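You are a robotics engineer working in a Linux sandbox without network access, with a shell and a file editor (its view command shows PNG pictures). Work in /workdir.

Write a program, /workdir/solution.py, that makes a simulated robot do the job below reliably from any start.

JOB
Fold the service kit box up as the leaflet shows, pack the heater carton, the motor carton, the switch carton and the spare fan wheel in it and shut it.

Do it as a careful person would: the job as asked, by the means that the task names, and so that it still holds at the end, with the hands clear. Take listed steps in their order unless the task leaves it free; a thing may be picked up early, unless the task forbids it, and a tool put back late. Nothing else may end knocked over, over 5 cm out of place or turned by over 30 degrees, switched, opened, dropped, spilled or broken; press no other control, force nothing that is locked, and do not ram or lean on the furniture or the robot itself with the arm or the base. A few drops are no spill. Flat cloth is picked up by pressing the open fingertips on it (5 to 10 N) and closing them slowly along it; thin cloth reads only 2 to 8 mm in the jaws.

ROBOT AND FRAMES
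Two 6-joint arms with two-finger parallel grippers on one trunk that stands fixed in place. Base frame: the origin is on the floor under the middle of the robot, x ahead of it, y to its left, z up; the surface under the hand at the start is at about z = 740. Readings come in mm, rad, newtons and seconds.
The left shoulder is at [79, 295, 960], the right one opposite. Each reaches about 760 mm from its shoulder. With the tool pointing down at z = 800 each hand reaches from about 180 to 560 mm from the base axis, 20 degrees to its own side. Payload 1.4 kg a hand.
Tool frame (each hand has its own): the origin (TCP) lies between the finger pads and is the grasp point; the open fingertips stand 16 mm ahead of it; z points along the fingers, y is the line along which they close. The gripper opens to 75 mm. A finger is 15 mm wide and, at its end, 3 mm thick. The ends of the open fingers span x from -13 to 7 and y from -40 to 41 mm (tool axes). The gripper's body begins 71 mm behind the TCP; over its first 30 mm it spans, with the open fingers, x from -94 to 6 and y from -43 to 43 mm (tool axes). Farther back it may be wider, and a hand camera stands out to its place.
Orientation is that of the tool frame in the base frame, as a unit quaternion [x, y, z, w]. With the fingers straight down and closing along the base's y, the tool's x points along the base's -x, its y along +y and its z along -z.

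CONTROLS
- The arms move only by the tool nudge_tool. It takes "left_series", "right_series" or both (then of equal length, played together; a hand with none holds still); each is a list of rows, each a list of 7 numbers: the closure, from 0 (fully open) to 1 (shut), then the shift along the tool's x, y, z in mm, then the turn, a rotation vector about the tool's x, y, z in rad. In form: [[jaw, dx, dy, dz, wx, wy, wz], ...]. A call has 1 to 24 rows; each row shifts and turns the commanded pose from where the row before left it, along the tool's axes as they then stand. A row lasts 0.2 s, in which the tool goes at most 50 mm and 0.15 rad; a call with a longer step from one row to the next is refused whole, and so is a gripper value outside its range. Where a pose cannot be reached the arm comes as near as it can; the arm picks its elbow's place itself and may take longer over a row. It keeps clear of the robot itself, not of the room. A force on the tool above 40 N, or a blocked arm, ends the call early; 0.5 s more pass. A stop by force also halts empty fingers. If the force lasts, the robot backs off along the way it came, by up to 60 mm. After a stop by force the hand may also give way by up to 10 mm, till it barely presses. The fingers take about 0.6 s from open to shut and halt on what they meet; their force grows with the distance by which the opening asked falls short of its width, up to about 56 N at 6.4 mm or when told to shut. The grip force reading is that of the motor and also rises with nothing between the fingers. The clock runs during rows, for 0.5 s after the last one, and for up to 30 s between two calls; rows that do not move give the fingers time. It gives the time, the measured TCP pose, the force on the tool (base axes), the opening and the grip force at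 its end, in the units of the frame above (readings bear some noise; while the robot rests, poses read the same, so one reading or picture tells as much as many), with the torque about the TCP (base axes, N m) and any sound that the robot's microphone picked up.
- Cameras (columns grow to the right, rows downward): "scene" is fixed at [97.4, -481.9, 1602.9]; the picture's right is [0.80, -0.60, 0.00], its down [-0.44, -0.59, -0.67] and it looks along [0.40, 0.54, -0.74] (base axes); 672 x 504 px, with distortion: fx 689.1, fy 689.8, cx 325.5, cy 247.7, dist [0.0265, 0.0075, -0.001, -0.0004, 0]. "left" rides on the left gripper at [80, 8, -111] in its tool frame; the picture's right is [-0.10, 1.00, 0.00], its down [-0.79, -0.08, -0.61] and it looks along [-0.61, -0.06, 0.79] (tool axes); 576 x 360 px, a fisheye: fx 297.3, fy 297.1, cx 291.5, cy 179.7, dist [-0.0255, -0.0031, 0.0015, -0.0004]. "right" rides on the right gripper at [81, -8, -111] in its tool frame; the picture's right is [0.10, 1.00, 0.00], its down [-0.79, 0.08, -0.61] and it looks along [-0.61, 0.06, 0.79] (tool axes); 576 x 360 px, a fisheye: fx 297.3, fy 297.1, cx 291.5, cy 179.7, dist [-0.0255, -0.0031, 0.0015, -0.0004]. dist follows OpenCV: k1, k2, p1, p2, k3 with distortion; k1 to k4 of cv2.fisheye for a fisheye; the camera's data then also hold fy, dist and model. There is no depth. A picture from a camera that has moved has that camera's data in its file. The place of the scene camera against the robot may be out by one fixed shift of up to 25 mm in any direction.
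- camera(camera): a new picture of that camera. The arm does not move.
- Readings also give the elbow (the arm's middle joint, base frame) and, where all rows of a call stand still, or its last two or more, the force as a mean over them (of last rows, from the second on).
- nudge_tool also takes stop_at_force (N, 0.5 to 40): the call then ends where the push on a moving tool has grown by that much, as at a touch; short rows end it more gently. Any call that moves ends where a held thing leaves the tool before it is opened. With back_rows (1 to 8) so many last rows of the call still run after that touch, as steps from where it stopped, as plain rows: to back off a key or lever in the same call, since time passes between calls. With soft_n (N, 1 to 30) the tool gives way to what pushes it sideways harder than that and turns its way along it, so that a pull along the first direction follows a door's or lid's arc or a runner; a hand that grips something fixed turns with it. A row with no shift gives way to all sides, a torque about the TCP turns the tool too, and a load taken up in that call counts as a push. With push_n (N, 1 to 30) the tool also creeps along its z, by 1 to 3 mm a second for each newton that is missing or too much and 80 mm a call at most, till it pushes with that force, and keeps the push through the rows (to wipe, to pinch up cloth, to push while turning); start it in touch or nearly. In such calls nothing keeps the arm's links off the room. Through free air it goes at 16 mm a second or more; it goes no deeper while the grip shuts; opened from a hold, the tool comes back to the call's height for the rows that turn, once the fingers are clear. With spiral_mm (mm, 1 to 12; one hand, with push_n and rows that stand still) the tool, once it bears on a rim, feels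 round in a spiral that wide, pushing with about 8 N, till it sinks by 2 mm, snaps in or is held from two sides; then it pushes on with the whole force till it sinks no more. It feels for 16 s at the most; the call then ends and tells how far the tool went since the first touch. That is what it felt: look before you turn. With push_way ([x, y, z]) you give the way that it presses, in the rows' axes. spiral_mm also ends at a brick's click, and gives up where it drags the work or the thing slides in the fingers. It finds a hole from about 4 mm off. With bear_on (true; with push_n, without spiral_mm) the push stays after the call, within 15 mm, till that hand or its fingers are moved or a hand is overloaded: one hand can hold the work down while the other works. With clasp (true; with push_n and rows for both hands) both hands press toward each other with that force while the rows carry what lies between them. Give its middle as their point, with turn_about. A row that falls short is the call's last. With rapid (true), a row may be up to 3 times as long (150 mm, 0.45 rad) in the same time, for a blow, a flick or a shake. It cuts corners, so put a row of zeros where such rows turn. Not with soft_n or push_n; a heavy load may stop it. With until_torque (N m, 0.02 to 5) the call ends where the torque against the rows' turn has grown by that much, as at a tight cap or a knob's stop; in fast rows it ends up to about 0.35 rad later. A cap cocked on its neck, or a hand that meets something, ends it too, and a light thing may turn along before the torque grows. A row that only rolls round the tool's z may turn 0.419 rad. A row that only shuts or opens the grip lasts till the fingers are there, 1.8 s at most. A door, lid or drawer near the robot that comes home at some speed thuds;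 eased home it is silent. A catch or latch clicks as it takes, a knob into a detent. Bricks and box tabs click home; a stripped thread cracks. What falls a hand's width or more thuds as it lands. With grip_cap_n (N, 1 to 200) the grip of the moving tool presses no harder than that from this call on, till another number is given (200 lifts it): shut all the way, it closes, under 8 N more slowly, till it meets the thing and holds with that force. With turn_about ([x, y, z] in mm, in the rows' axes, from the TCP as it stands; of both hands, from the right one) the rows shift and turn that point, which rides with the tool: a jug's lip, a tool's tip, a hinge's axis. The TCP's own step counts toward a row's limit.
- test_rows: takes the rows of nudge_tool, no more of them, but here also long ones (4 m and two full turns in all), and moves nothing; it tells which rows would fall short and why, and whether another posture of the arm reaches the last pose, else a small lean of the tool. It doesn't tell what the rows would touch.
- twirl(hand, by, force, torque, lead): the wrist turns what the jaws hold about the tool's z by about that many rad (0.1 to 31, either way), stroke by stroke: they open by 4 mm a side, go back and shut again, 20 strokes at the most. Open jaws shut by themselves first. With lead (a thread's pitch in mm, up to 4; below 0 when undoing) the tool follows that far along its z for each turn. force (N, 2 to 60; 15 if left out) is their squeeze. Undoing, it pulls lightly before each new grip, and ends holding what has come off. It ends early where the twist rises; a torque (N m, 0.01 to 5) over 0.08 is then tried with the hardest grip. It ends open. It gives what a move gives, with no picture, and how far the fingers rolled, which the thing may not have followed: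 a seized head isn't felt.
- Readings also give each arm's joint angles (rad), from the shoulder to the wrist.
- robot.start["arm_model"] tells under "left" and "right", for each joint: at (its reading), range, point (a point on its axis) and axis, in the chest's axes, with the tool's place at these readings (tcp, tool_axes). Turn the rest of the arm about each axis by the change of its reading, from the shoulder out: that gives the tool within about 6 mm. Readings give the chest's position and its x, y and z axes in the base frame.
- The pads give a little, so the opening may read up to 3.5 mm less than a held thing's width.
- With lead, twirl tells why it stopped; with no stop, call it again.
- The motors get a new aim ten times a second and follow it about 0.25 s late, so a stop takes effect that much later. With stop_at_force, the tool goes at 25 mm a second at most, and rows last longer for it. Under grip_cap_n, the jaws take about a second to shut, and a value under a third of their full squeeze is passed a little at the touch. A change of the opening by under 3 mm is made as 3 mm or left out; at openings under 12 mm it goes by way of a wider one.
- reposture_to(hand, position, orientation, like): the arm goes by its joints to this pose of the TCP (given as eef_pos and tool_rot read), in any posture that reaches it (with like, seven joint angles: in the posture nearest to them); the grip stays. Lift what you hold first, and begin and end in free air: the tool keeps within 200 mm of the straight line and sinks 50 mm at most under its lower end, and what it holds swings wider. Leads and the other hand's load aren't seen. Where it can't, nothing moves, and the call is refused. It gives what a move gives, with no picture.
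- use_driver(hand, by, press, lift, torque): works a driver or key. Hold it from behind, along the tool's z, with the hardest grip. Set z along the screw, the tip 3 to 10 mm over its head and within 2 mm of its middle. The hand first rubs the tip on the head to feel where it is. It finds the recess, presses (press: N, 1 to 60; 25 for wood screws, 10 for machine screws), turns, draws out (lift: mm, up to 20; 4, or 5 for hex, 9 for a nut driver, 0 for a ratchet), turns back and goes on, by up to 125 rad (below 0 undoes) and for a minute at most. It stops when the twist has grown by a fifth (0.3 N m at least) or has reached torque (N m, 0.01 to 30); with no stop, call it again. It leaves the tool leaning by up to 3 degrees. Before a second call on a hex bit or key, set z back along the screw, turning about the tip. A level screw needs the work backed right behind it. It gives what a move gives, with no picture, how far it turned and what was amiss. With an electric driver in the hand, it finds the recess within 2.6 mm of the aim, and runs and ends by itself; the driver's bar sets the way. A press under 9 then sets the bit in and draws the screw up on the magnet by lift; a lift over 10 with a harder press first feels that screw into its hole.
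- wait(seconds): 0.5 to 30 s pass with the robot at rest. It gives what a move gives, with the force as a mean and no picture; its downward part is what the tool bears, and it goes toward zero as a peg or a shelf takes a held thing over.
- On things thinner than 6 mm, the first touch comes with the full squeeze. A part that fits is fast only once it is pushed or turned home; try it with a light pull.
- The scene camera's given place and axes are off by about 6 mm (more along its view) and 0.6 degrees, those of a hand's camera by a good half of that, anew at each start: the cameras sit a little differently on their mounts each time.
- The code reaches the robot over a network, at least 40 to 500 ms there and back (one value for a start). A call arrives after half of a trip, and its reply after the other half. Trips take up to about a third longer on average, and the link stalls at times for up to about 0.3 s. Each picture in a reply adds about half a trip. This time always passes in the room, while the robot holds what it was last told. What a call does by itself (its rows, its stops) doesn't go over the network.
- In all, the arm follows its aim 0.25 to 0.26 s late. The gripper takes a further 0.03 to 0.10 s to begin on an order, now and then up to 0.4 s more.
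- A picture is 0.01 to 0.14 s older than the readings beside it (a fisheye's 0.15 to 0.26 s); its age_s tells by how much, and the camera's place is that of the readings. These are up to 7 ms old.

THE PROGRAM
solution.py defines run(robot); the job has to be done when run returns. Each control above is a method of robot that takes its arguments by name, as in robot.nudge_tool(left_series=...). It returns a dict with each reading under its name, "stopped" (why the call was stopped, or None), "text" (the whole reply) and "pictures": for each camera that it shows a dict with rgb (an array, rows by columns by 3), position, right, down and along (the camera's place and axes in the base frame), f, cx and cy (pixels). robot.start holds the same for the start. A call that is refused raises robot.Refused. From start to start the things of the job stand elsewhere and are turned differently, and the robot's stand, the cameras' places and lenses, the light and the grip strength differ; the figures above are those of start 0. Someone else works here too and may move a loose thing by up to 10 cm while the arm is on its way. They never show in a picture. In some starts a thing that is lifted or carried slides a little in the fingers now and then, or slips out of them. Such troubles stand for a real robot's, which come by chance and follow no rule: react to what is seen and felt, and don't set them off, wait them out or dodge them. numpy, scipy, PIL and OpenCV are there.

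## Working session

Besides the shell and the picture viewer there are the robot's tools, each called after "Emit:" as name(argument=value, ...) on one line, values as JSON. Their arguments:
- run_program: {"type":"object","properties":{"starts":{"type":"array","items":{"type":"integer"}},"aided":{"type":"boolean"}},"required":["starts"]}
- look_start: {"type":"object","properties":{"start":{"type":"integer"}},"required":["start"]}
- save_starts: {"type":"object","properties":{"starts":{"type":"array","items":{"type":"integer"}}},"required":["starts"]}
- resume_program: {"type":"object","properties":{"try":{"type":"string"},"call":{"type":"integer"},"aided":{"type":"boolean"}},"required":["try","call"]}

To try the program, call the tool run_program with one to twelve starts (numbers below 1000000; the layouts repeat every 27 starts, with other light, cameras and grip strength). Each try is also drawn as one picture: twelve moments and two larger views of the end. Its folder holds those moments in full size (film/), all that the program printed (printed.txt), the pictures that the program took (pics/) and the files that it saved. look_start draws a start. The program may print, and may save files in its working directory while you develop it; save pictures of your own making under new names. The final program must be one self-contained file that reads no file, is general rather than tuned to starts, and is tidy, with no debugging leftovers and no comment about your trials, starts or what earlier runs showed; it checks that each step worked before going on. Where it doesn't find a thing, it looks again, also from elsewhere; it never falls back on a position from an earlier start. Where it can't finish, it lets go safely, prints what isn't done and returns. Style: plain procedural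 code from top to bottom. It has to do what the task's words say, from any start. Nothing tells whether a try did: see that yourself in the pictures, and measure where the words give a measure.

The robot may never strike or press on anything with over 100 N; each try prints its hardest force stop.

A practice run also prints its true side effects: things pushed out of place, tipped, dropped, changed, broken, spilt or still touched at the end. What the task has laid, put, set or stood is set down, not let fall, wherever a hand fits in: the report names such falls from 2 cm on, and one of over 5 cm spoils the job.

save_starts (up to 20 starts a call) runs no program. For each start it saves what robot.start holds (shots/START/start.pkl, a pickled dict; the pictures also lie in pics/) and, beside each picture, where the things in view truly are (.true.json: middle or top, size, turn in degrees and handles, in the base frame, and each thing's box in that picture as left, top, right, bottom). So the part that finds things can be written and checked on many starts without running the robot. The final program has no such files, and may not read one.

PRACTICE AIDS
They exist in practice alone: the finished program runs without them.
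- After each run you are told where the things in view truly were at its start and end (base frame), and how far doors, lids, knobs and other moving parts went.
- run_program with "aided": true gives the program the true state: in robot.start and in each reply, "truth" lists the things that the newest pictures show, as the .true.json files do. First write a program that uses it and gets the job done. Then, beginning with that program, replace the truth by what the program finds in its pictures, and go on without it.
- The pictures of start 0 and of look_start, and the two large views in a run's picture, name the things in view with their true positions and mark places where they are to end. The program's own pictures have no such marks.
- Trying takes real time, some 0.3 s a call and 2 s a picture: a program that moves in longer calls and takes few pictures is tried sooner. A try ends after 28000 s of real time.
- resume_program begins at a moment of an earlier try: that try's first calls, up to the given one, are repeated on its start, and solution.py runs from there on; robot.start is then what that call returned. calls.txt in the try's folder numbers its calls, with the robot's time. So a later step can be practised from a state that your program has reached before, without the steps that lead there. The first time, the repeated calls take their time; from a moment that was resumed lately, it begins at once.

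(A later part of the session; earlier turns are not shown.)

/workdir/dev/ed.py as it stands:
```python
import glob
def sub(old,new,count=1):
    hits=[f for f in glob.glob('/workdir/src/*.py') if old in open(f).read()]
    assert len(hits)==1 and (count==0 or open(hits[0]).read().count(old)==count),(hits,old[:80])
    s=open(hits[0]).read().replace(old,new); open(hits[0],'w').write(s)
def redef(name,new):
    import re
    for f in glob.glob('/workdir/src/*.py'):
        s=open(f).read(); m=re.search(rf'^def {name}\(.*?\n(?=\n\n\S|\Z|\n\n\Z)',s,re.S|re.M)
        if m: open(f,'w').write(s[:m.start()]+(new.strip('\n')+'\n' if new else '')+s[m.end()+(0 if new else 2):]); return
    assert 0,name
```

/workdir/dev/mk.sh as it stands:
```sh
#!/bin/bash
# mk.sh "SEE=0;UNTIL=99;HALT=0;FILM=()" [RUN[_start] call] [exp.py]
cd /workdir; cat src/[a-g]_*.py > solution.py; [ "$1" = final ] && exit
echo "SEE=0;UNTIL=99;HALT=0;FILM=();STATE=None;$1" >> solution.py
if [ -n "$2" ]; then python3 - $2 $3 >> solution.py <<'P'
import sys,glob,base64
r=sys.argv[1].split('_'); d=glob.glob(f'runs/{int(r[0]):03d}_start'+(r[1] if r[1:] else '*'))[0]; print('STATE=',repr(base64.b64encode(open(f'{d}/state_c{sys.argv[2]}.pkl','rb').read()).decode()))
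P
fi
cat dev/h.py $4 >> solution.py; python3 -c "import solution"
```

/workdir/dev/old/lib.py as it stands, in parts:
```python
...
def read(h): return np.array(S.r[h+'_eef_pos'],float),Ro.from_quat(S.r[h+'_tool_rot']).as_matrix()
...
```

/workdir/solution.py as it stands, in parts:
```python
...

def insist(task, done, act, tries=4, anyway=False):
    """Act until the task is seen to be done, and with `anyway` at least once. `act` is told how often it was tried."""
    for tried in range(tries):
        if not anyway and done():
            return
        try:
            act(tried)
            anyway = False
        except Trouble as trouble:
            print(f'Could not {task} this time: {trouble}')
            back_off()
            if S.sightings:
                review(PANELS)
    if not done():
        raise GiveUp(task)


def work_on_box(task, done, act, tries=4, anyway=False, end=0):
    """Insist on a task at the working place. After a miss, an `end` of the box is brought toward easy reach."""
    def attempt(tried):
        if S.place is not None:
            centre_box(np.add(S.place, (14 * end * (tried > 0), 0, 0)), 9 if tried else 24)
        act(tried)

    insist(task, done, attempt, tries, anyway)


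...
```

```bash
cd /workdir; cat > /tmp/e.py <<'E'
exec(open('/workdir/dev/ed.py').read())
sub("def work_on_box(task, done, act, tries=4, anyway=False, end=0):","def work_on_box(task, done, act, anyway=False, end=0):")
sub("    insist(task, done, attempt, tries, anyway)","    insist(task, done, attempt, 6, anyway)")
sub("def insist(task, done, act, tries=4, anyway=False):","def insist(task, done, act, tries, anyway=False):")
E
python3 /tmp/e.py; dev/mk.sh final; diff dev/solution_124.py solution.py; grep -n -A1 "work_on_box(\|insist(" solution.py | grep -v "^--" | cut -c1-135; python3 -c "import solution"; grep -nE "open\(|pickle|truth|import os|start[0-9]" solution.py; cp solution.py dev/solution_126.py; md5sum solution.py
```

```text
1173c1173
< def insist(task, done, act, tries=4, anyway=False):
---
> def insist(task, done, act, tries, anyway=False):
1190c1190
< def work_on_box(task, done, act, tries=4, anyway=False, end=0):
---
> def work_on_box(task, done, act, anyway=False, end=0):
1197c1197
<     insist(task, done, attempt, tries, anyway)
---
>     insist(task, done, attempt, 6, anyway)
1144:    insist('measure the blank', lambda: S.sightings, locate, 3)
1145-    S.mirror = -1 if sin(S.pose[2]) > 0 else 1
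1173:def insist(task, done, act, tries, anyway=False):
1174-    """Act until the task is seen to be done, and with `anyway` at least once. `act` is told how often it was tried."""
1190:def work_on_box(task, done, act, anyway=False, end=0):
1191-    """Insist on a task at the working place. After a miss, an `end` of the box is brought toward easy reach."""
1197:    insist(task, done, attempt, 6, anyway)
1198-
1204:    work_on_box(f'fold the {name}', lambda: S.angles[name] >= next(limits), lambda tried: how(name, tried),
1205-                anyway=S.angles[name] < wanted, end=np.sign(PANELS[name].hinge[0]))
1322:    insist('bring the box in front of the robot', lambda: abs(offset_to(goal) * (1, 1, 3)).max() < next(tolerances),
1323-           lambda tried: shift_box(goal, tried), 6)
1611:    work_on_box('draw the front wall out', lambda: sum(S.angles[name] for name in ('front', 'top', 'inner')) < 125,
1612-                unroll_front_wall)
1839:    insist(task, lambda: name in S.parts and done(part_points(name, S.parts[name])),
1840-           lambda tried: act(name, tried) if name in S.parts else find_part(name), 12)
2055:    insist('measure the blank at the working place', lambda: S.sightings[1:], lambda _: calibrate(), 3)
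2056-
2074:    work_on_box('lock the front wall', lambda: S.latched, roll_front_wall)
2075-    for name in BACK_EARS:
2081:    work_on_box('fold the back wall', lambda: S.angles['back'] > 20, crease_back_wall)
2082:    work_on_box('lay the lid flat', lambda: S.angles['back'] < 9, flatten_lid)
2083-
2104:    insist('shut the lid', is_shut, shut_lid, 5)
2105-
68cb6e461dade2e0c377ff32a1936be2  solution.py
```

Emit:
run_program(starts=[136,138,141,149,143,145,147,151,152,155,157,158], aided=false)

```text
start 136: the program ran to its end; ended at 2032 s after 1011 calls; force stops 0; side effects: none; picture: runs/126_start136/film.png
truly, at the start (base frame, mm): service kit box middle [511.0, 88.0, 741.0], turned 179.0 degrees; heater carton middle [481.0, 478.0, 753.0], turned 80.0 degrees; service kit box inside top [511.0, 86.0, 743.0], turned 179.0 degrees; motor carton middle [572.0, 407.0, 753.0], turned -8.0 degrees; switch carton middle [534.0, -333.0, 751.0], turned 137.0 degrees; spare fan wheel middle [454.0, -291.0, 748.0], turned 149.0 degrees; service kit box right lid wing middle [406.0, -95.0, 741.0], turned to 0.0 degrees (shut 90.0, open 0.0); service kit box right front ear middle [402.0, 185.0, 741.0], turned to -0.0 degrees (shut 90.0, open 0.0); service kit box right back ear middle [397.0, -3.0, 741.0], turned to 0.0 degrees (shut 90.0, open 0.0); service kit box right side middle [400.0, 90.0, 741.0], turned to -0.0 degrees (shut 90.0, open 0.0); service kit box lid middle [506.0, -95.0, 741.0], turned to -0.0 degrees (shut 90.0, open 0.0); service kit box wall top middle [514.0, 209.0, 741.0], turned to -0.0 degrees (shut 90.0, open 0.0); service kit box inner wall middle [514.0, 237.0, 741.0], turned to 0.0 degrees (shut 90.0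, open 0.0); service kit box front wall middle [513.0, 181.0, 741.0], turned to -0.0 degrees (shut 90.0, open 0.0); service kit box lid flap middle [504.0, -178.0, 741.0], turned to 0.0 degrees (shut 90.0, open 0.0); service kit box back wall middle [508.0, -6.0, 741.0], turned to -0.0 degrees (shut 90.0, open 0.0)
truly, at the end (base frame, mm): service kit box wall top middle [405.0, 130.0, 791.0], turned to 83.8 degrees (shut 90.0, open 0.0); service kit box front wall middle [405.0, 134.0, 766.0], turned to 89.4 degrees (shut 90.0, open 0.0); service kit box inner wall middle [405.0, 127.0, 767.0], turned to 95.3 degrees (shut 90.0, open 0.0); service kit box right side middle [316.0, 68.0, 766.0], turned to 89.6 degrees (shut 90.0, open 0.0); service kit box right lid wing middle [323.0, 63.0, 769.0], turned to 98.9 degrees (shut 90.0, open 0.0); service kit box lid middle [402.0, 57.0, 788.0], turned to 94.8 degrees (shut 90.0, open 0.0); yellow banded nozzle middle [370.0, -550.0, 763.0], turned -90.0 degrees; service kit box left side middle [489.0, 61.0, 766.0], turned to 89.7 degrees (shut 90.0, open 0.0); service kit box back wall middle [399.0, -6.0, 766.0], turned to 87.6 degrees (shut 90.0, open 0.0); blue banded nozzle middle [445.0, -590.0, 767.0], turned -90.0 degrees; red banded nozzle middle [370.0, -630.0, 767.0], turned -90.0 degrees; green banded nozzle middle [445.0, -680.0, 770.0], turned -90.0 degrees
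truly, parts that move: service kit box right lid wing turns from 90 (shut) to 0 (open) degrees: 0 at the start, 0 to 172 on the way, 98.9 at the end; service kit box right front ear turns from 90 (shut) to 0 (open) degrees: -0 at the start, -1 to 145.8 on the way, 89.6 at the end; service kit box right back ear turns from 90 (shut) to 0 (open) degrees: 0 at the start, -1 to 172 on the way, 89.5 at the end; service kit box right side turns from 90 (shut) to 0 (open) degrees: -0 at the start, -0 to 123.7 on the way, 89.6 at the end; service kit box lid turns from 90 (shut) to 0 (open) degrees: -0 at the start, -1.8 to 94.8 on the way, 94.8 at the end; service kit box wall top turns from 90 (shut) to 0 (open) degrees: -0 at the start, -0.3 to 89 on the way, 83.8 at the end; service kit box inner wall turns from 90 (shut) to 0 (open) degrees: 0 at the start, 0 to 124.6 on the way, 95.3 at the end; service kit box front wall turns from 90 (shut) to 0 (open) degrees: -0 at the start, -0.1 to 92.2 on the way, 89.4 at the end
The box is folded, packed and shut.

start 138: the program ran to its end; ended at 1907 s after 1016 calls; force stops 0; side effects: none; picture: runs/126_start138/film.png
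truly, at the start (base frame, mm): service kit box middle [475.0, -21.0, 741.0], turned -168.0 degrees; heater carton middle [529.0, 262.0, 753.0], turned 134.0 degrees; service kit box inside top [475.0, -23.0, 743.0], turned -168.0 degrees; motor carton middle [389.0, 259.0, 753.0], turned 144.0 degrees; switch carton middle [357.0, -325.0, 751.0], turned -134.0 degrees; spare fan wheel middle [568.0, -410.0, 748.0], turned 53.0 degrees; service kit box right front ear middle [346.0, 48.0, 741.0], turned to -0.0 degrees (shut 90.0, open 0.0); service kit box right back ear middle [386.0, -136.0, 741.0], turned to 0.0 degrees (shut 90.0, open 0.0); service kit box right lid wing middle [417.0, -223.0, 741.0], turned to 0.0 degrees (shut 90.0, open 0.0); service kit box wall top middle [449.0, 98.0, 741.0], turned to -0.0 degrees (shut 90.0, open 0.0); service kit box inner wall middle [443.0, 125.0, 741.0], turned to 0.0 degrees (shut 90.0, open 0.0); service kit box front wall middle [455.0, 71.0, 741.0], turned to -0.0 degrees (shut 90.0, open 0.0); service kit box right side middle [366.0, -45.0, 741.0], turned to -0.0 degrees (shut 90.0, open 0.0); service kit box back wall middle [495.0, -112.0, 741.0], turned to -0.0 degrees (shut 90.0, open 0.0); service kit box lid middle [514.0, -199.0, 741.0], turned to -0.0 degrees (shut 90.0, open 0.0); service kit box lid flap middle [532.0, -281.0, 741.0], turned to 0.0 degrees (shut 90.0, open 0.0)
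truly, at the end (base frame, mm): service kit box wall top middle [403.0, 121.0, 791.0], turned to 83.8 degrees (shut 90.0, open 0.0); service kit box front wall middle [403.0, 125.0, 766.0], turned to 89.4 degrees (shut 90.0, open 0.0); service kit box inner wall middle [403.0, 118.0, 767.0], turned to 95.4 degrees (shut 90.0, open 0.0); service kit box right side middle [316.0, 56.0, 766.0], turned to 89.7 degrees (shut 90.0, open 0.0); service kit box lid middle [402.0, 48.0, 787.0], turned to 95.3 degrees (shut 90.0, open 0.0); service kit box right lid wing middle [323.0, 51.0, 769.0], turned to 99.2 degrees (shut 90.0, open 0.0); service kit box left side middle [489.0, 55.0, 766.0], turned to 89.8 degrees (shut 90.0, open 0.0); service kit box back wall middle [402.0, -15.0, 766.0], turned to 87.7 degrees (shut 90.0, open 0.0); yellow banded nozzle middle [370.0, -600.0, 763.0], turned -90.0 degrees; blue banded nozzle middle [445.0, -640.0, 767.0], turned -90.0 degrees; red banded nozzle middle [370.0, -680.0, 767.0], turned -90.0 degrees
truly, parts that move: service kit box right front ear turns from 90 (shut) to 0 (open) degrees: -0 at the start, -1 to 152 on the way, 89.6 at the end; service kit box right back ear turns from 90 (shut) to 0 (open) degrees: 0 at the start, -1 to 172 on the way, 89.5 at the end; service kit box right lid wing turns from 90 (shut) to 0 (open) degrees: 0 at the start, 0 to 172 on the way, 99.2 at the end; service kit box wall top turns from 90 (shut) to 0 (open) degrees: -0 at the start, -0.3 to 89.6 on the way, 83.8 at the end; service kit box inner wall turns from 90 (shut) to 0 (open) degrees: 0 at the start, 0 to 123.2 on the way, 95.4 at the end; service kit box front wall turns from 90 (shut) to 0 (open) degrees: -0 at the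 start, -0.2 to 91.7 on the way, 89.4 at the end; service kit box right side turns from 90 (shut) to 0 (open) degrees: -0 at the start, -0 to 125.7 on the way, 89.7 at the end; service kit box back wall turns from 90 (shut) to 0 (open) degrees: -0 at the start, -1.6 to 90.7 on the way, 87.7 at the end
The box is folded, packed and shut.

start 141: the program ran to its end; ended at 2226 s after 1025 calls; force stops 0; side effects: none; picture: runs/126_start141/film.png
truly, at the start (base frame, mm): service kit box middle [533.0, -31.0, 741.0], turned 151.0 degrees; heater carton middle [529.0, 322.0, 753.0], turned 145.0 degrees; service kit box inside top [532.0, -32.0, 743.0], turned 151.0 degrees; motor carton middle [349.0, 339.0, 753.0], turned -160.0 degrees; switch carton middle [574.0, -357.0, 751.0], turned -2.0 degrees; spare fan wheel middle [625.0, -237.0, 748.0], turned -135.0 degrees; yellow banded nozzle middle [320.0, -650.0, 763.0], turned -90.0 degrees; service kit box right side middle [436.0, 22.0, 741.0], turned to -0.0 degrees (shut 90.0, open 0.0); service kit box right front ear middle [481.0, 106.0, 741.0], turned to -0.0 degrees (shut 90.0, open 0.0); service kit box right back ear middle [391.0, -60.0, 741.0], turned to 0.0 degrees (shut 90.0, open 0.0); blue banded nozzle middle [395.0, -690.0, 767.0], turned -90.0 degrees; service kit box lid flap middle [406.0, -265.0, 741.0], turned to 0.0 degrees (shut 90.0, open 0.0); red banded nozzle middle [320.0, -730.0, 767.0], turned -90.0 degrees; service kit box right lid wing middle [357.0, -146.0, 741.0], turned to 0.0 degrees (shut 90.0, open 0.0); service kit box front wall middle [578.0, 52.0, 741.0], turned to -0.0 degrees (shut 90.0, open 0.0); service kit box wall top middle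 [591.0, 76.0, 741.0], turned to -0.0 degrees (shut 90.0, open 0.0)
truly, at the end (base frame, mm): service kit box wall top middle [405.0, 120.0, 791.0], turned to 85.0 degrees (shut 90.0, open 0.0); service kit box front wall middle [405.0, 123.0, 766.0], turned to 89.4 degrees (shut 90.0, open 0.0); service kit box inner wall middle [404.0, 116.0, 767.0], turned to 94.1 degrees (shut 90.0, open 0.0); service kit box right side middle [316.0, 57.0, 766.0], turned to 89.7 degrees (shut 90.0, open 0.0); service kit box right lid wing middle [323.0, 52.0, 769.0], turned to 99.8 degrees (shut 90.0, open 0.0); service kit box lid middle [402.0, 47.0, 787.0], turned to 95.3 degrees (shut 90.0, open 0.0); service kit box back wall middle [399.0, -16.0, 766.0], turned to 87.7 degrees (shut 90.0, open 0.0); service kit box left side middle [489.0, 50.0, 766.0], turned to 89.8 degrees (shut 90.0, open 0.0); yellow banded nozzle middle [320.0, -650.0, 763.0], turned -90.0 degrees; blue banded nozzle middle [395.0, -690.0, 767.0], turned -90.0 degrees
truly, parts that move: service kit box right side turns from 90 (shut) to 0 (open) degrees: -0 at the start, -0 to 122.9 on the way, 89.7 at the end; service kit box right front ear turns from 90 (shut) to 0 (open) degrees: -0 at the start, -1 to 152.9 on the way, 89.6 at the end; service kit box right back ear turns from 90 (shut) to 0 (open) degrees: 0 at the start, -1 to 172 on the way, 89.5 at the end; service kit box lid flap turns from 90 (shut) to 0 (open) degrees: 0 at the start, 0 to 116.4 on the way, 84.4 at the end; service kit box right lid wing turns from 90 (shut) to 0 (open) degrees: 0 at the start, 0 to 172 on the way, 99.8 at the end; service kit box front wall turns from 90 (shut) to 0 (open) degrees: -0 at the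 start, -0.3 to 91.8 on the way, 89.4 at the end; service kit box wall top turns from 90 (shut) to 0 (open) degrees: -0 at the start, -0.2 to 89.8 on the way, 85 at the end; service kit box lid turns from 90 (shut) to 0 (open) degrees: -0 at the start, -2 to 95.3 on the way, 95.3 at the end
Could not lock the front wall this time: the inner wall did not come down
The box is folded, packed and shut.

start 149: the program ran to its end; ended at 1982 s after 1048 calls; force stops 0; side effects: none; picture: runs/126_start149/film.png
truly, at the start (base frame, mm): service kit box middle [480.0, 86.0, 741.0], turned -173.0 degrees; heater carton middle [370.0, 356.0, 753.0], turned -175.0 degrees; service kit box inside top [480.0, 84.0, 743.0], turned -173.0 degrees; motor carton middle [560.0, 330.0, 753.0], turned -53.0 degrees; switch carton middle [300.0, -122.0, 751.0], turned -45.0 degrees; spare fan wheel middle [638.0, -204.0, 748.0], turned 2.0 degrees; service kit box right front ear middle [359.0, 167.0, 741.0], turned to -0.0 degrees (shut 90.0, open 0.0); service kit box inner wall middle [463.0, 234.0, 741.0], turned to 0.0 degrees (shut 90.0, open 0.0); service kit box wall top middle [466.0, 207.0, 741.0], turned to -0.0 degrees (shut 90.0, open 0.0); service kit box right back ear middle [381.0, -20.0, 741.0], turned to 0.0 degrees (shut 90.0, open 0.0); service kit box front wall middle [469.0, 179.0, 741.0], turned to -0.0 degrees (shut 90.0, open 0.0); service kit box right side middle [370.0, 73.0, 741.0], turned to -0.0 degrees (shut 90.0, open 0.0); service kit box right lid wing middle [402.0, -110.0, 741.0], turned to 0.0 degrees (shut 90.0, open 0.0); service kit box lid middle [501.0, -95.0, 741.0], turned to -0.0 degrees (shut 90.0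, open 0.0); service kit box back wall middle [491.0, -7.0, 741.0], turned to -0.0 degrees (shut 90.0, open 0.0); service kit box left front ear middle [580.0, 193.0, 741.0], turned to -0.0 degrees (shut 90.0, open 0.0)
truly, at the end (base frame, mm): service kit box wall top middle [396.0, 123.0, 791.0], turned to 84.5 degrees (shut 90.0, open 0.0); service kit box front wall middle [396.0, 127.0, 766.0], turned to 89.4 degrees (shut 90.0, open 0.0); service kit box inner wall middle [396.0, 120.0, 767.0], turned to 94.6 degrees (shut 90.0, open 0.0); service kit box right side middle [306.0, 61.0, 766.0], turned to 89.7 degrees (shut 90.0, open 0.0); service kit box lid middle [393.0, 50.0, 788.0], turned to 94.8 degrees (shut 90.0, open 0.0); service kit box right lid wing middle [314.0, 56.0, 769.0], turned to 98.8 degrees (shut 90.0, open 0.0); yellow banded nozzle middle [320.0, -550.0, 763.0], turned -90.0 degrees; service kit box left side middle [480.0, 54.0, 766.0], turned to 89.7 degrees (shut 90.0, open 0.0); service kit box back wall middle [390.0, -13.0, 766.0], turned to 87.6 degrees (shut 90.0, open 0.0); blue banded nozzle middle [395.0, -590.0, 767.0], turned -90.0 degrees; red banded nozzle middle [320.0, -630.0, 767.0], turned -90.0 degrees; green banded nozzle middle [395.0, -680.0, 770.0], turned -90.0 degrees
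truly, parts that move: service kit box right front ear turns from 90 (shut) to 0 (open) degrees: -0 at the start, -1.1 to 153.3 on the way, 89.6 at the end; service kit box inner wall turns from 90 (shut) to 0 (open) degrees: 0 at the start, 0 to 124.7 on the way, 94.6 at the end; service kit box wall top turns from 90 (shut) to 0 (open) degrees: -0 at the start, -0.2 to 89.3 on the way, 84.5 at the end; service kit box right back ear turns from 90 (shut) to 0 (open) degrees: 0 at the start, -1.1 to 172 on the way, 89.5 at the end; service kit box front wall turns from 90 (shut) to 0 (open) degrees: -0 at the start, -0.2 to 93.5 on the way, 89.4 at the end; service kit box right side turns from 90 (shut) to 0 (open) degrees: -0 at the start, -0 to 120.8 on the way, 89.7 at the end; service kit box right lid wing turns from 90 (shut) to 0 (open) degrees: 0 at the start, 0 to 172 on the way, 98.8 at the end; service kit box lid turns from 90 (shut) to 0 (open) degrees: -0 at the start, -2.9 to 94.8 on the way, 94.8 at the end
Could not fold the far wing this time: stopped in row 24 (right hand): the arm was blocked (hand on something outside); the commanded pose is now the measured one
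The box is folded, packed and shut.

start 143: the program ran to its end; ended at 2098 s after 1124 calls; force stops 1, the hardest at 40 N; side effects: none; picture: runs/126_start143/film.png
truly, at the start (base frame, mm): service kit box middle [424.0, 187.0, 741.0], turned 26.0 degrees; heater carton middle [595.0, 535.0, 753.0], turned -94.0 degrees; service kit box inside top [423.0, 188.0, 743.0], turned 26.0 degrees; motor carton middle [645.0, 148.0, 753.0], turned -15.0 degrees; switch carton middle [486.0, -315.0, 751.0], turned 115.0 degrees; spare fan wheel middle [346.0, -251.0, 748.0], turned 64.0 degrees; service kit box left side middle [324.0, 138.0, 741.0], turned to 0.0 degrees (shut 90.0, open 0.0); service kit box left back ear middle [283.0, 221.0, 741.0], turned to 0.0 degrees (shut 90.0, open 0.0); service kit box left front ear middle [366.0, 52.0, 741.0], turned to -0.0 degrees (shut 90.0, open 0.0); service kit box back wall middle [382.0, 271.0, 741.0], turned to -0.0 degrees (shut 90.0, open 0.0); service kit box left lid wing middle [252.0, 309.0, 741.0], turned to 0.0 degrees (shut 90.0, open 0.0); service kit box front wall middle [465.0, 102.0, 741.0], turned to -0.0 degrees (shut 90.0, open 0.0); service kit box lid middle [343.0, 350.0, 741.0], turned to -0.0 degrees (shut 90.0, open 0.0); service kit box wall top middle [477.0, 77.0, 741.0], turned to -0.0 degrees (shut 90.0, open 0.0); service kit box inner wall middle [489.0, 53.0, 741.0], turned to -0.0 degrees (shut 90.0, open 0.0); service kit box right side middle [523.0, 236.0, 741.0], turned to -0.0 degrees (shut 90.0, open 0.0)
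truly, at the end (base frame, mm): service kit box middle [399.0, -54.0, 741.0], turned 0.0 degrees; service kit box wall top middle [399.0, -120.0, 791.0], turned to 84.4 degrees (shut 90.0, open 0.0); service kit box front wall middle [399.0, -124.0, 766.0], turned to 89.4 degrees (shut 90.0, open 0.0); service kit box inner wall middle [399.0, -117.0, 767.0], turned to 94.7 degrees (shut 90.0, open 0.0); yellow banded nozzle middle [320.0, -500.0, 763.0], turned -90.0 degrees; service kit box left side middle [313.0, -54.0, 766.0], turned to 89.8 degrees (shut 90.0, open 0.0); service kit box lid middle [399.0, -47.0, 787.0], turned to 95.3 degrees (shut 90.0, open 0.0); service kit box left lid wing middle [320.0, -50.0, 769.0], turned to 99.6 degrees (shut 90.0, open 0.0); blue banded nozzle middle [395.0, -540.0, 767.0], turned -90.0 degrees; service kit box back wall middle [399.0, 16.0, 766.0], turned to 87.7 degrees (shut 90.0, open 0.0); service kit box right side middle [486.0, -54.0, 766.0], turned to 89.8 degrees (shut 90.0, open 0.0); red banded nozzle middle [320.0, -580.0, 767.0], turned -90.0 degrees; green banded nozzle middle [395.0, -630.0, 770.0], turned -90.0 degrees; white banded nozzle middle [320.0, -660.0, 770.0], turned -90.0 degrees; nozzle holder middle [530.0, -590.0, 754.0], turned -90.0 degrees
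truly, parts that move: service kit box left side turns from 90 (shut) to 0 (open) degrees: 0 at the start, 0 to 128.2 on the way, 89.8 at the end; service kit box left back ear turns from 90 (shut) to 0 (open) degrees: 0 at the start, -3 to 172 on the way, 89.7 at the end; service kit box left front ear turns from 90 (shut) to 0 (open) degrees: -0 at the start, -2.8 to 155.1 on the way, 89.6 at the end; service kit box back wall turns from 90 (shut) to 0 (open) degrees: -0 at the start, -2.9 to 90.7 on the way, 87.7 at the end; service kit box left lid wing turns from 90 (shut) to 0 (open) degrees: 0 at the start, 0 to 172 on the way, 99.6 at the end; service kit box front wall turns from 90 (shut) to 0 (open) degrees: -0 at the start, -0.3 to 92.9 on the way, 89.4 at the end; service kit box lid turns from 90 (shut) to 0 (open) degrees: -0 at the start, -1.8 to 95.3 on the way, 95.3 at the end; service kit box wall top turns from 90 (shut) to 0 (open) degrees: -0 at the start, -0.5 to 89.9 on the way, 84.4 at the end
Could not fold the near side this time: stopped in row 14 (right hand): the force on the tool passed its limit at 40 N (the readings are from after the stop); the commanded pose is now the measured one
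Could not lock the front wall this time: the inner wall did not come down
Could not pack the heater carton this time: the heater carton has been moved
The box is folded, packed and shut.

start 145: the program ran to its end; ended at 1828 s after 1016 calls; force stops 0; side effects: none; picture: runs/126_start145/film.png
truly, at the start (base frame, mm): service kit box middle [454.0, -14.0, 741.0], turned -33.0 degrees; heater carton middle [425.0, 335.0, 753.0], turned -28.0 degrees; service kit box inside top [455.0, -13.0, 743.0], turned -33.0 degrees; motor carton middle [245.0, 333.0, 753.0], turned 87.0 degrees; switch carton middle [271.0, -198.0, 751.0], turned 157.0 degrees; spare fan wheel middle [480.0, -257.0, 748.0], turned -17.0 degrees; service kit box inner wall middle [374.0, -139.0, 741.0], turned to 0.0 degrees (shut 90.0, open 0.0); service kit box wall top middle [388.0, -116.0, 741.0], turned to -0.0 degrees (shut 90.0, open 0.0); service kit box left front ear middle [309.0, -34.0, 741.0], turned to -0.0 degrees (shut 90.0, open 0.0); service kit box front wall middle [403.0, -93.0, 741.0], turned to -0.0 degrees (shut 90.0, open 0.0); service kit box left side middle [361.0, 46.0, 741.0], turned to -0.0 degrees (shut 90.0, open 0.0); service kit box right front ear middle [496.0, -154.0, 741.0], turned to -0.0 degrees (shut 90.0, open 0.0); service kit box left back ear middle [411.0, 124.0, 741.0], turned to 0.0 degrees (shut 90.0, open 0.0); service kit box left lid wing middle [470.0, 196.0, 741.0], turned to 0.0 degrees (shut 90.0, open 0.0); service kit box right side middle [548.0, -74.0, 741.0], turned to -0.0 degrees (shut 90.0, open 0.0); service kit box back wall middle [505.0, 65.0, 741.0], turned to -0.0 degrees (shut 90.0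, open 0.0)
truly, at the end (base frame, mm): service kit box wall top middle [408.0, -120.0, 791.0], turned to 84.2 degrees (shut 90.0, open 0.0); service kit box front wall middle [408.0, -123.0, 766.0], turned to 89.4 degrees (shut 90.0, open 0.0); service kit box inner wall middle [408.0, -116.0, 767.0], turned to 94.9 degrees (shut 90.0, open 0.0); service kit box left side middle [318.0, -58.0, 766.0], turned to 89.7 degrees (shut 90.0, open 0.0); service kit box left lid wing middle [325.0, -53.0, 770.0], turned to 99.0 degrees (shut 90.0, open 0.0); service kit box lid middle [404.0, -47.0, 788.0], turned to 94.8 degrees (shut 90.0, open 0.0); yellow banded nozzle middle [270.0, -550.0, 763.0], turned -90.0 degrees; service kit box back wall middle [400.0, 16.0, 766.0], turned to 87.6 degrees (shut 90.0, open 0.0); service kit box right side middle [491.0, -49.0, 766.0], turned to 89.7 degrees (shut 90.0, open 0.0); blue banded nozzle middle [345.0, -590.0, 767.0], turned -90.0 degrees; red banded nozzle middle [270.0, -630.0, 767.0], turned -90.0 degrees; green banded nozzle middle [345.0, -680.0, 770.0], turned -90.0 degrees; nozzle holder middle [480.0, -640.0, 754.0], turned -90.0 degrees
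truly, parts that move: service kit box inner wall turns from 90 (shut) to 0 (open) degrees: 0 at the start, 0 to 123.9 on the way, 94.9 at the end; service kit box wall top turns from 90 (shut) to 0 (open) degrees: -0 at the start, -0.3 to 89.3 on the way, 84.2 at the end; service kit box left front ear turns from 90 (shut) to 0 (open) degrees: -0 at the start, -1.2 to 150.1 on the way, 89.6 at the end; service kit box front wall turns from 90 (shut) to 0 (open) degrees: -0 at the start, -0.2 to 91.5 on the way, 89.4 at the end; service kit box left side turns from 90 (shut) to 0 (open) degrees: -0 at the start, -0 to 125.9 on the way, 89.7 at the end; service kit box right front ear turns from 90 (shut) to 0 (open) degrees: -0 at the start, -1.3 to 156.3 on the way, 89.6 at the end; service kit box left back ear turns from 90 (shut) to 0 (open) degrees: 0 at the start, -1.2 to 172 on the way, 89.5 at the end; service kit box left lid wing turns from 90 (shut) to 0 (open) degrees: 0 at the start, 0 to 172 on the way, 99 at the end
Could not move the spare fan wheel out of the way this time: the spare fan wheel has been moved
The box is folded, packed and shut.

start 147: the program ran to its end; ended at 1838 s after 932 calls; force stops 0; side effects: none; picture: runs/126_start147/film.png
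truly, at the start (base frame, mm): service kit box middle [515.0, -73.0, 741.0], turned 38.0 degrees; heater carton middle [657.0, 289.0, 753.0], turned 54.0 degrees; service kit box inside top [513.0, -72.0, 743.0], turned 38.0 degrees; motor carton middle [633.0, 182.0, 753.0], turned -94.0 degrees; switch carton middle [472.0, -325.0, 751.0], turned 164.0 degrees; spare fan wheel middle [390.0, -333.0, 748.0], turned -94.0 degrees; service kit box left back ear middle [370.0, -69.0, 741.0], turned to 0.0 degrees (shut 90.0, open 0.0); service kit box left side middle [427.0, -142.0, 741.0], turned to -0.0 degrees (shut 90.0, open 0.0); service kit box left lid wing middle [321.0, 10.0, 741.0], turned to 0.0 degrees (shut 90.0, open 0.0); service kit box left front ear middle [486.0, -217.0, 741.0], turned to -0.0 degrees (shut 90.0, open 0.0); service kit box back wall middle [456.0, 0.0, 741.0], turned to -0.0 degrees (shut 90.0, open 0.0); service kit box lid middle [401.0, 70.0, 741.0], turned to -0.0 degrees (shut 90.0, open 0.0); service kit box front wall middle [573.0, -147.0, 741.0], turned to -0.0 degrees (shut 90.0, open 0.0); service kit box lid flap middle [349.0, 136.0, 741.0], turned to 0.0 degrees (shut 90.0, open 0.0); service kit box wall top middle [590.0, -169.0, 741.0], turned to -0.0 degrees (shut 90.0, open 0.0); service kit box inner wall middle [607.0, -190.0, 741.0], turned to 0.0 degrees (shut 90.0, open 0.0)
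truly, at the end (base frame, mm): service kit box wall top middle [405.0, -120.0, 791.0], turned to 84.4 degrees (shut 90.0, open 0.0); service kit box front wall middle [405.0, -123.0, 766.0], turned to 89.4 degrees (shut 90.0, open 0.0); service kit box inner wall middle [405.0, -116.0, 767.0], turned to 94.7 degrees (shut 90.0, open 0.0); service kit box left side middle [316.0, -57.0, 766.0], turned to 89.9 degrees (shut 90.0, open 0.0); service kit box left lid wing middle [323.0, -52.0, 769.0], turned to 100.0 degrees (shut 90.0, open 0.0); service kit box lid middle [402.0, -47.0, 787.0], turned to 94.7 degrees (shut 90.0, open 0.0); service kit box back wall middle [399.0, 16.0, 766.0], turned to 88.0 degrees (shut 90.0, open 0.0); service kit box right side middle [489.0, -50.0, 766.0], turned to 89.9 degrees (shut 90.0, open 0.0); yellow banded nozzle middle [320.0, -650.0, 763.0], turned -90.0 degrees; blue banded nozzle middle [395.0, -690.0, 767.0], turned -90.0 degrees
truly, parts that move: service kit box left back ear turns from 90 (shut) to 0 (open) degrees: 0 at the start, -0.5 to 172 on the way, 93.1 at the end; service kit box left side turns from 90 (shut) to 0 (open) degrees: -0 at the start, -0 to 125.4 on the way, 89.9 at the end; service kit box left lid wing turns from 90 (shut) to 0 (open) degrees: 0 at the start, 0 to 172 on the way, 100 at the end; service kit box left front ear turns from 90 (shut) to 0 (open) degrees: -0 at the start, -0.8 to 153.9 on the way, 89.6 at the end; service kit box back wall turns from 90 (shut) to 0 (open) degrees: -0 at the start, -1.4 to 90.7 on the way, 88 at the end; service kit box lid turns from 90 (shut) to 0 (open) degrees: -0 at the start, -1.8 to 94.7 on the way, 94.7 at the end; service kit box front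 wall turns from 90 (shut) to 0 (open) degrees: -0 at the start, -0.1 to 90.9 on the way, 89.4 at the end; service kit box lid flap turns from 90 (shut) to 0 (open) degrees: 0 at the start, 0 to 119.8 on the way, 85 at the end
The box is folded, packed and shut.

start 151: the program ran to its end; ended at 1999 s after 1057 calls; force stops 0; side effects: none; picture: runs/126_start151/film.png
truly, at the start (base frame, mm): service kit box middle [496.0, 13.0, 741.0], turned 10.0 degrees; heater carton middle [593.0, 374.0, 753.0], turned 65.0 degrees; service kit box inside top [496.0, 15.0, 743.0], turned 10.0 degrees; motor carton middle [462.0, 331.0, 753.0], turned 46.0 degrees; switch carton middle [407.0, -293.0, 751.0], turned -152.0 degrees; spare fan wheel middle [555.0, -395.0, 748.0], turned -96.0 degrees; service kit box left front ear middle [404.0, -100.0, 741.0], turned to -0.0 degrees (shut 90.0, open 0.0); service kit box left side middle [387.0, -7.0, 741.0], turned to -0.0 degrees (shut 90.0, open 0.0); service kit box left lid wing middle [365.0, 178.0, 741.0], turned to 0.0 degrees (shut 90.0, open 0.0); service kit box left back ear middle [371.0, 85.0, 741.0], turned to 0.0 degrees (shut 90.0, open 0.0); service kit box front wall middle [513.0, -79.0, 741.0], turned to -0.0 degrees (shut 90.0, open 0.0); service kit box lid middle [464.0, 193.0, 741.0], turned to -0.0 degrees (shut 90.0, open 0.0); service kit box wall top middle [518.0, -106.0, 741.0], turned to -0.0 degrees (shut 90.0, open 0.0); service kit box back wall middle [480.0, 106.0, 741.0], turned to -0.0 degrees (shut 90.0, open 0.0); service kit box inner wall middle [523.0, -133.0, 741.0], turned to 0.0 degrees (shut 90.0, open 0.0); service kit box lid flap middle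 [449.0, 275.0, 741.0], turned to 0.0 degrees (shut 90.0, open 0.0)
truly, at the end (base frame, mm): service kit box wall top middle [405.0, -118.0, 791.0], turned to 82.2 degrees (shut 90.0, open 0.0); service kit box front wall middle [406.0, -121.0, 766.0], turned to 89.5 degrees (shut 90.0, open 0.0); service kit box inner wall middle [405.0, -114.0, 767.0], turned to 96.9 degrees (shut 90.0, open 0.0); service kit box left side middle [317.0, -54.0, 766.0], turned to 89.8 degrees (shut 90.0, open 0.0); service kit box left lid wing middle [325.0, -49.0, 769.0], turned to 99.2 degrees (shut 90.0, open 0.0); service kit box lid middle [404.0, -45.0, 787.0], turned to 95.3 degrees (shut 90.0, open 0.0); service kit box back wall middle [402.0, 18.0, 766.0], turned to 87.7 degrees (shut 90.0, open 0.0); service kit box right side middle [490.0, -50.0, 766.0], turned to 89.8 degrees (shut 90.0, open 0.0); yellow banded nozzle middle [320.0, -600.0, 763.0], turned -90.0 degrees; blue banded nozzle middle [395.0, -640.0, 767.0], turned -90.0 degrees; red banded nozzle middle [320.0, -680.0, 767.0], turned -90.0 degrees
truly, parts that move: service kit box left front ear turns from 90 (shut) to 0 (open) degrees: -0 at the start, -1.7 to 153.4 on the way, 89.6 at the end; service kit box left side turns from 90 (shut) to 0 (open) degrees: -0 at the start, -0 to 126.6 on the way, 89.8 at the end; service kit box left lid wing turns from 90 (shut) to 0 (open) degrees: 0 at the start, 0 to 172 on the way, 99.2 at the end; service kit box left back ear turns from 90 (shut) to 0 (open) degrees: 0 at the start, -1.9 to 172 on the way, 89.6 at the end; service kit box front wall turns from 90 (shut) to 0 (open) degrees: -0 at the start, -0.4 to 93.9 on the way, 89.5 at the end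; service kit box lid turns from 90 (shut) to 0 (open) degrees: -0 at the start, -1.8 to 95.3 on the way, 95.3 at the end; service kit box wall top turns from 90 (shut) to 0 (open) degrees: -0 at the start, -0.5 to 88.4 on the way, 82.2 at the end; service kit box back wall turns from 90 (shut) to 0 (open) degrees: -0 at the start, -1.9 to 90.6 on the way, 87.7 at the end
Could not lock the front wall this time: the inner wall did not come down
The box is folded, packed and shut.

start 152: the program ran to its end; ended at 1856 s after 1038 calls; force stops 0; side effects: none; picture: runs/126_start152/film.png
truly, at the start (base frame, mm): service kit box middle [402.0, 181.0, 741.0], turned 8.0 degrees; heater carton middle [611.0, 357.0, 753.0], turned -172.0 degrees; service kit box inside top [402.0, 183.0, 743.0], turned 8.0 degrees; motor carton middle [478.0, 480.0, 753.0], turned 19.0 degrees; switch carton middle [533.0, -162.0, 751.0], turned 16.0 degrees; spare fan wheel middle [307.0, -187.0, 748.0], turned 47.0 degrees; service kit box left back ear middle [280.0, 259.0, 741.0], turned to 0.0 degrees (shut 90.0, open 0.0); service kit box left lid wing middle [279.0, 352.0, 741.0], turned to 0.0 degrees (shut 90.0, open 0.0); service kit box left front ear middle [305.0, 72.0, 741.0], turned to -0.0 degrees (shut 90.0, open 0.0); service kit box back wall middle [390.0, 274.0, 741.0], turned to -0.0 degrees (shut 90.0, open 0.0); service kit box left side middle [292.0, 167.0, 741.0], turned to -0.0 degrees (shut 90.0, open 0.0); service kit box lid middle [379.0, 362.0, 741.0], turned to -0.0 degrees (shut 90.0, open 0.0); service kit box inner wall middle [422.0, 33.0, 741.0], turned to 0.0 degrees (shut 90.0, open 0.0); service kit box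 wall top middle [418.0, 61.0, 741.0], turned to -0.0 degrees (shut 90.0, open 0.0); service kit box front wall middle [415.0, 88.0, 741.0], turned to -0.0 degrees (shut 90.0, open 0.0); service kit box lid flap middle [368.0, 445.0, 741.0], turned to 0.0 degrees (shut 90.0, open 0.0)
truly, at the end (base frame, mm): service kit box wall top middle [408.0, -121.0, 791.0], turned to 82.6 degrees (shut 90.0, open 0.0); service kit box front wall middle [408.0, -124.0, 766.0], turned to 89.5 degrees (shut 90.0, open 0.0); service kit box inner wall middle [408.0, -117.0, 767.0], turned to 96.6 degrees (shut 90.0, open 0.0); yellow banded nozzle middle [270.0, -500.0, 763.0], turned -90.0 degrees; service kit box left side middle [318.0, -60.0, 766.0], turned to 89.7 degrees (shut 90.0, open 0.0); service kit box left lid wing middle [325.0, -55.0, 769.0], turned to 98.7 degrees (shut 90.0, open 0.0); service kit box lid middle [404.0, -48.0, 787.0], turned to 95.3 degrees (shut 90.0, open 0.0); blue banded nozzle middle [345.0, -540.0, 767.0], turned -90.0 degrees; service kit box back wall middle [401.0, 15.0, 766.0], turned to 87.7 degrees (shut 90.0, open 0.0); service kit box right side middle [491.0, -50.0, 766.0], turned to 89.8 degrees (shut 90.0, open 0.0); red banded nozzle middle [270.0, -580.0, 767.0], turned -90.0 degrees; green banded nozzle middle [345.0, -630.0, 770.0], turned -90.0 degrees; nozzle holder middle [480.0, -590.0, 754.0], turned -90.0 degrees; white banded nozzle middle [270.0, -660.0, 770.0], turned -90.0 degrees
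truly, parts that move: service kit box left back ear turns from 90 (shut) to 0 (open) degrees: 0 at the start, -0.8 to 172 on the way, 89.6 at the end; service kit box left lid wing turns from 90 (shut) to 0 (open) degrees: 0 at the start, 0 to 172 on the way, 98.7 at the end; service kit box left front ear turns from 90 (shut) to 0 (open) degrees: -0 at the start, -0.8 to 147.8 on the way, 89.6 at the end; service kit box back wall turns from 90 (shut) to 0 (open) degrees: -0 at the start, -1.5 to 90.7 on the way, 87.7 at the end; service kit box left side turns from 90 (shut) to 0 (open) degrees: -0 at the start, -0 to 118.5 on the way, 89.7 at the end; service kit box lid turns from 90 (shut) to 0 (open) degrees: -0 at the start, -1.8 to 95.3 on the way, 95.3 at the end; service kit box inner wall turns from 90 (shut) to 0 (open) degrees: 0 at the start, 0 to 123 on the way, 96.6 at the end; service kit box wall top turns from 90 (shut) to 0 (open) degrees: -0 at the start, -0.3 to 87.4 on the way, 82.6 at the end
Could not pack the motor carton this time: the motor carton is no longer there
The box is folded, packed and shut.

start 155: the program ran to its end; ended at 2337 s after 1073 calls; force stops 1, the hardest at 40 N; side effects: none; picture: runs/126_start155/film.png
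truly, at the start (base frame, mm): service kit box middle [490.0, 21.0, 741.0], turned -8.0 degrees; heater carton middle [511.0, 430.0, 753.0], turned 3.0 degrees; service kit box inside top [490.0, 23.0, 743.0], turned -8.0 degrees; motor carton middle [337.0, 398.0, 753.0], turned -62.0 degrees; switch carton middle [295.0, -43.0, 751.0], turned 53.0 degrees; spare fan wheel middle [549.0, -240.0, 748.0], turned 71.0 degrees; service kit box left front ear middle [366.0, -57.0, 741.0], turned to -0.0 degrees (shut 90.0, open 0.0); service kit box left lid wing middle [417.0, 219.0, 741.0], turned to 0.0 degrees (shut 90.0, open 0.0); service kit box lid flap middle [528.0, 284.0, 741.0], turned to 0.0 degrees (shut 90.0, open 0.0); service kit box left side middle [380.0, 37.0, 741.0], turned to -0.0 degrees (shut 90.0, open 0.0); service kit box inner wall middle [468.0, -127.0, 741.0], turned to 0.0 degrees (shut 90.0, open 0.0); service kit box wall top middle [472.0, -99.0, 741.0], turned to -0.0 degrees (shut 90.0, open 0.0); service kit box left back ear middle [394.0, 129.0, 741.0], turned to 0.0 degrees (shut 90.0, open 0.0); service kit box lid middle [516.0, 201.0, 741.0], turned to -0.0 degrees (shut 90.0, open 0.0); service kit box front wall middle [476.0, -72.0, 741.0], turned to -0.0 degrees (shut 90.0, open 0.0); service kit box back wall middle [503.0, 114.0, 741.0], turned to -0.0 degrees (shut 90.0, open 0.0)
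truly, at the end (base frame, mm): service kit box wall top middle [407.0, -121.0, 791.0], turned to 85.2 degrees (shut 90.0, open 0.0); service kit box front wall middle [407.0, -124.0, 766.0], turned to 89.4 degrees (shut 90.0, open 0.0); service kit box inner wall middle [407.0, -117.0, 767.0], turned to 94.0 degrees (shut 90.0, open 0.0); service kit box left side middle [317.0, -60.0, 766.0], turned to 89.7 degrees (shut 90.0, open 0.0); service kit box left lid wing middle [323.0, -55.0, 769.0], turned to 95.9 degrees (shut 90.0, open 0.0); service kit box lid middle [403.0, -48.0, 787.0], turned to 95.3 degrees (shut 90.0, open 0.0); yellow banded nozzle middle [320.0, -550.0, 763.0], turned -90.0 degrees; service kit box back wall middle [400.0, 15.0, 766.0], turned to 87.7 degrees (shut 90.0, open 0.0); service kit box right side middle [490.0, -51.0, 766.0], turned to 89.8 degrees (shut 90.0, open 0.0); blue banded nozzle middle [395.0, -590.0, 767.0], turned -90.0 degrees; red banded nozzle middle [320.0, -630.0, 767.0], turned -90.0 degrees; green banded nozzle middle [395.0, -680.0, 770.0], turned -90.0 degrees
truly, parts that move: service kit box left front ear turns from 90 (shut) to 0 (open) degrees: -0 at the start, -0.9 to 150.2 on the way, 89.6 at the end; service kit box left lid wing turns from 90 (shut) to 0 (open) degrees: 0 at the start, 0 to 167.3 on the way, 95.9 at the end; service kit box lid flap turns from 90 (shut) to 0 (open) degrees: 0 at the start, 0 to 115.8 on the way, 84.3 at the end; service kit box left side turns from 90 (shut) to 0 (open) degrees: -0 at the start, -0 to 121.8 on the way, 89.7 at the end; service kit box inner wall turns from 90 (shut) to 0 (open) degrees: 0 at the start, 0 to 128.3 on the way, 94 at the end; service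 kit box wall top turns from 90 (shut) to 0 (open) degrees: -0 at the start, -1 to 89.3 on the way, 85.2 at the end; service kit box left back ear turns from 90 (shut) to 0 (open) degrees: 0 at the start, -0.7 to 172 on the way, 89.5 at the end; service kit box lid turns from 90 (shut) to 0 (open) degrees: -0 at the start, -3.1 to 95.3 on the way, 95.3 at the end
Could not fold the near side this time: stopped in row 7 (right hand): the force on the tool passed its limit at 40 N (the readings are from after the stop); the commanded pose is now the measured one
Could not lock the front wall this time: the inner wall did not come down
The box is folded, packed and shut.

start 157: the program ran to its end; ended at 2090 s after 1244 calls; force stops 0; side effects: none; picture: runs/126_start157/film.png
truly, at the start (base frame, mm): service kit box middle [442.0, -182.0, 741.0], turned -14.0 degrees; heater carton middle [449.0, 270.0, 753.0], turned -89.0 degrees; service kit box inside top [442.0, -180.0, 743.0], turned -14.0 degrees; motor carton middle [654.0, 211.0, 753.0], turned -115.0 degrees; switch carton middle [509.0, -365.0, 751.0], turned 104.0 degrees; spare fan wheel middle [591.0, -410.0, 748.0], turned -56.0 degrees; yellow banded nozzle middle [320.0, -700.0, 763.0], turned -90.0 degrees; blue banded nozzle middle [395.0, -740.0, 767.0], turned -90.0 degrees; red banded nozzle middle [320.0, -780.0, 767.0], turned -90.0 degrees; service kit box left lid wing middle [390.0, 22.0, 741.0], turned to 0.0 degrees (shut 90.0, open 0.0); service kit box left back ear middle [357.0, -64.0, 741.0], turned to 0.0 degrees (shut 90.0, open 0.0); green banded nozzle middle [395.0, -830.0, 770.0], turned -90.0 degrees; service kit box lid middle [487.0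, -5.0, 741.0], turned to -0.0 degrees (shut 90.0, open 0.0); service kit box left side middle [334.0, -154.0, 741.0], turned to -0.0 degrees (shut 90.0, open 0.0); white banded nozzle middle [320.0, -860.0, 770.0], turned -90.0 degrees; service kit box lid flap middle [508.0, 76.0, 741.0], turned to 0.0 degrees (shut 90.0, open 0.0)
truly, at the end (base frame, mm): service kit box middle [403.0, -47.0, 741.0], turned 4.0 degrees; heater carton middle [445.0, -38.0, 756.0], turned -87.0 degrees; service kit box inside top [403.0, -45.0, 743.0], turned 4.0 degrees; motor carton middle [381.0, -19.0, 756.0], turned -177.0 degrees; switch carton middle [440.0, -549.0, 751.0], turned 180.0 degrees; spare fan wheel middle [591.0, -410.0, 748.0], turned -56.0 degrees; service kit box lid flap middle [386.0, 206.0, 770.0], turned to 65.1 degrees (shut 90.0, open 0.0); service kit box left lid wing middle [312.0, 132.0, 766.0], turned to 99.3 degrees (shut 90.0, open 0.0); service kit box wall top middle [407.0, -112.0, 791.0], turned to 83.1 degrees (shut 90.0, open 0.0); service kit box lid middle [391.0, 135.0, 748.0], turned to -0.5 degrees (shut 90.0, open 0.0); service kit box front wall middle [407.0, -116.0, 766.0], turned to 89.5 degrees (shut 90.0, open 0.0); service kit box inner wall middle [407.0, -109.0, 767.0], turned to 96.0 degrees (shut 90.0, open 0.0); service kit box right lid wing middle [469.0, 142.0, 766.0], turned to 99.2 degrees (shut 90.0, open 0.0); service kit box left side middle [316.0, -52.0, 766.0], turned to 89.6 degrees (shut 90.0, open 0.0); service kit box back wall middle [397.0, 47.0, 743.0], turned to 3.6 degrees (shut 90.0, open 0.0); service kit box left back ear middle [340.0, 13.0, 766.0], turned to 94.8 degrees (shut 90.0, open 0.0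)
truly, parts that move: service kit box left lid wing turns from 90 (shut) to 0 (open) degrees: 0 at the start, 0 to 172 on the way, 99.3 at the end; service kit box left back ear turns from 90 (shut) to 0 (open) degrees: 0 at the start, -0.6 to 172 on the way, 94.8 at the end; service kit box lid turns from 90 (shut) to 0 (open) degrees: -0 at the start, -2.7 to 0.4 on the way, -0.5 at the end; service kit box left side turns from 90 (shut) to 0 (open) degrees: -0 at the start, -0 to 125.7 on the way, 89.6 at the end; service kit box lid flap turns from 90 (shut) to 0 (open) degrees: 0 at the start, 0 to 121.4 on the way, 65.1 at the end; service kit box left front ear turns from 90 (shut) to 0 (open) degrees: -0 at the start, -0.7 to 154.1 on the way, 89.6 at the end; service kit box wall top turns from 90 (shut) to 0 (open) degrees: -0 at the start, -0.3 to 88.9 on the way, 83.1 at the end; service kit box inner wall turns from 90 (shut) to 0 (open) degrees: 0 at the start, 0 to 124.5 on the way, 96 at the end
Could not pack the heater carton this time: stopped in row 4 (left hand): the held thing left the tool; the commanded pose is now the measured one
Stopped (pack the switch carton). Not done: pack the parts, shut the box.

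start 158: the program ran to its end; ended at 1785 s after 957 calls; force stops 0; side effects: none; picture: runs/126_start158/film.png
truly, at the start (base frame, mm): service kit box middle [440.0, 39.0, 741.0], turned -20.0 degrees; heater carton middle [471.0, 377.0, 753.0], turned 165.0 degrees; service kit box inside top [441.0, 40.0, 743.0], turned -20.0 degrees; motor carton middle [614.0, 411.0, 753.0], turned 65.0 degrees; switch carton middle [407.0, -181.0, 751.0], turned -27.0 degrees; spare fan wheel middle [444.0, -367.0, 748.0], turned 85.0 degrees; service kit box inner wall middle [389.0, -101.0, 741.0], turned to 0.0 degrees (shut 90.0, open 0.0); service kit box wall top middle [398.0, -75.0, 741.0], turned to -0.0 degrees (shut 90.0, open 0.0); service kit box left front ear middle [303.0, -12.0, 741.0], turned to -0.0 degrees (shut 90.0, open 0.0); service kit box front wall middle [408.0, -49.0, 741.0], turned to -0.0 degrees (shut 90.0, open 0.0); service kit box left side middle [336.0, 77.0, 741.0], turned to -0.0 degrees (shut 90.0, open 0.0); service kit box right front ear middle [512.0, -89.0, 741.0], turned to -0.0 degrees (shut 90.0, open 0.0); service kit box right side middle [545.0, 0.0, 741.0], turned to -0.0 degrees (shut 90.0, open 0.0); service kit box left back ear middle [369.0, 165.0, 741.0], turned to 0.0 degrees (shut 90.0, open 0.0); service kit box back wall middle [473.0, 127.0, 741.0], turned to -0.0 degrees (shut 90.0, open 0.0); service kit box left lid wing middle [411.0, 247.0, 741.0], turned to 0.0 degrees (shut 90.0, open 0.0)
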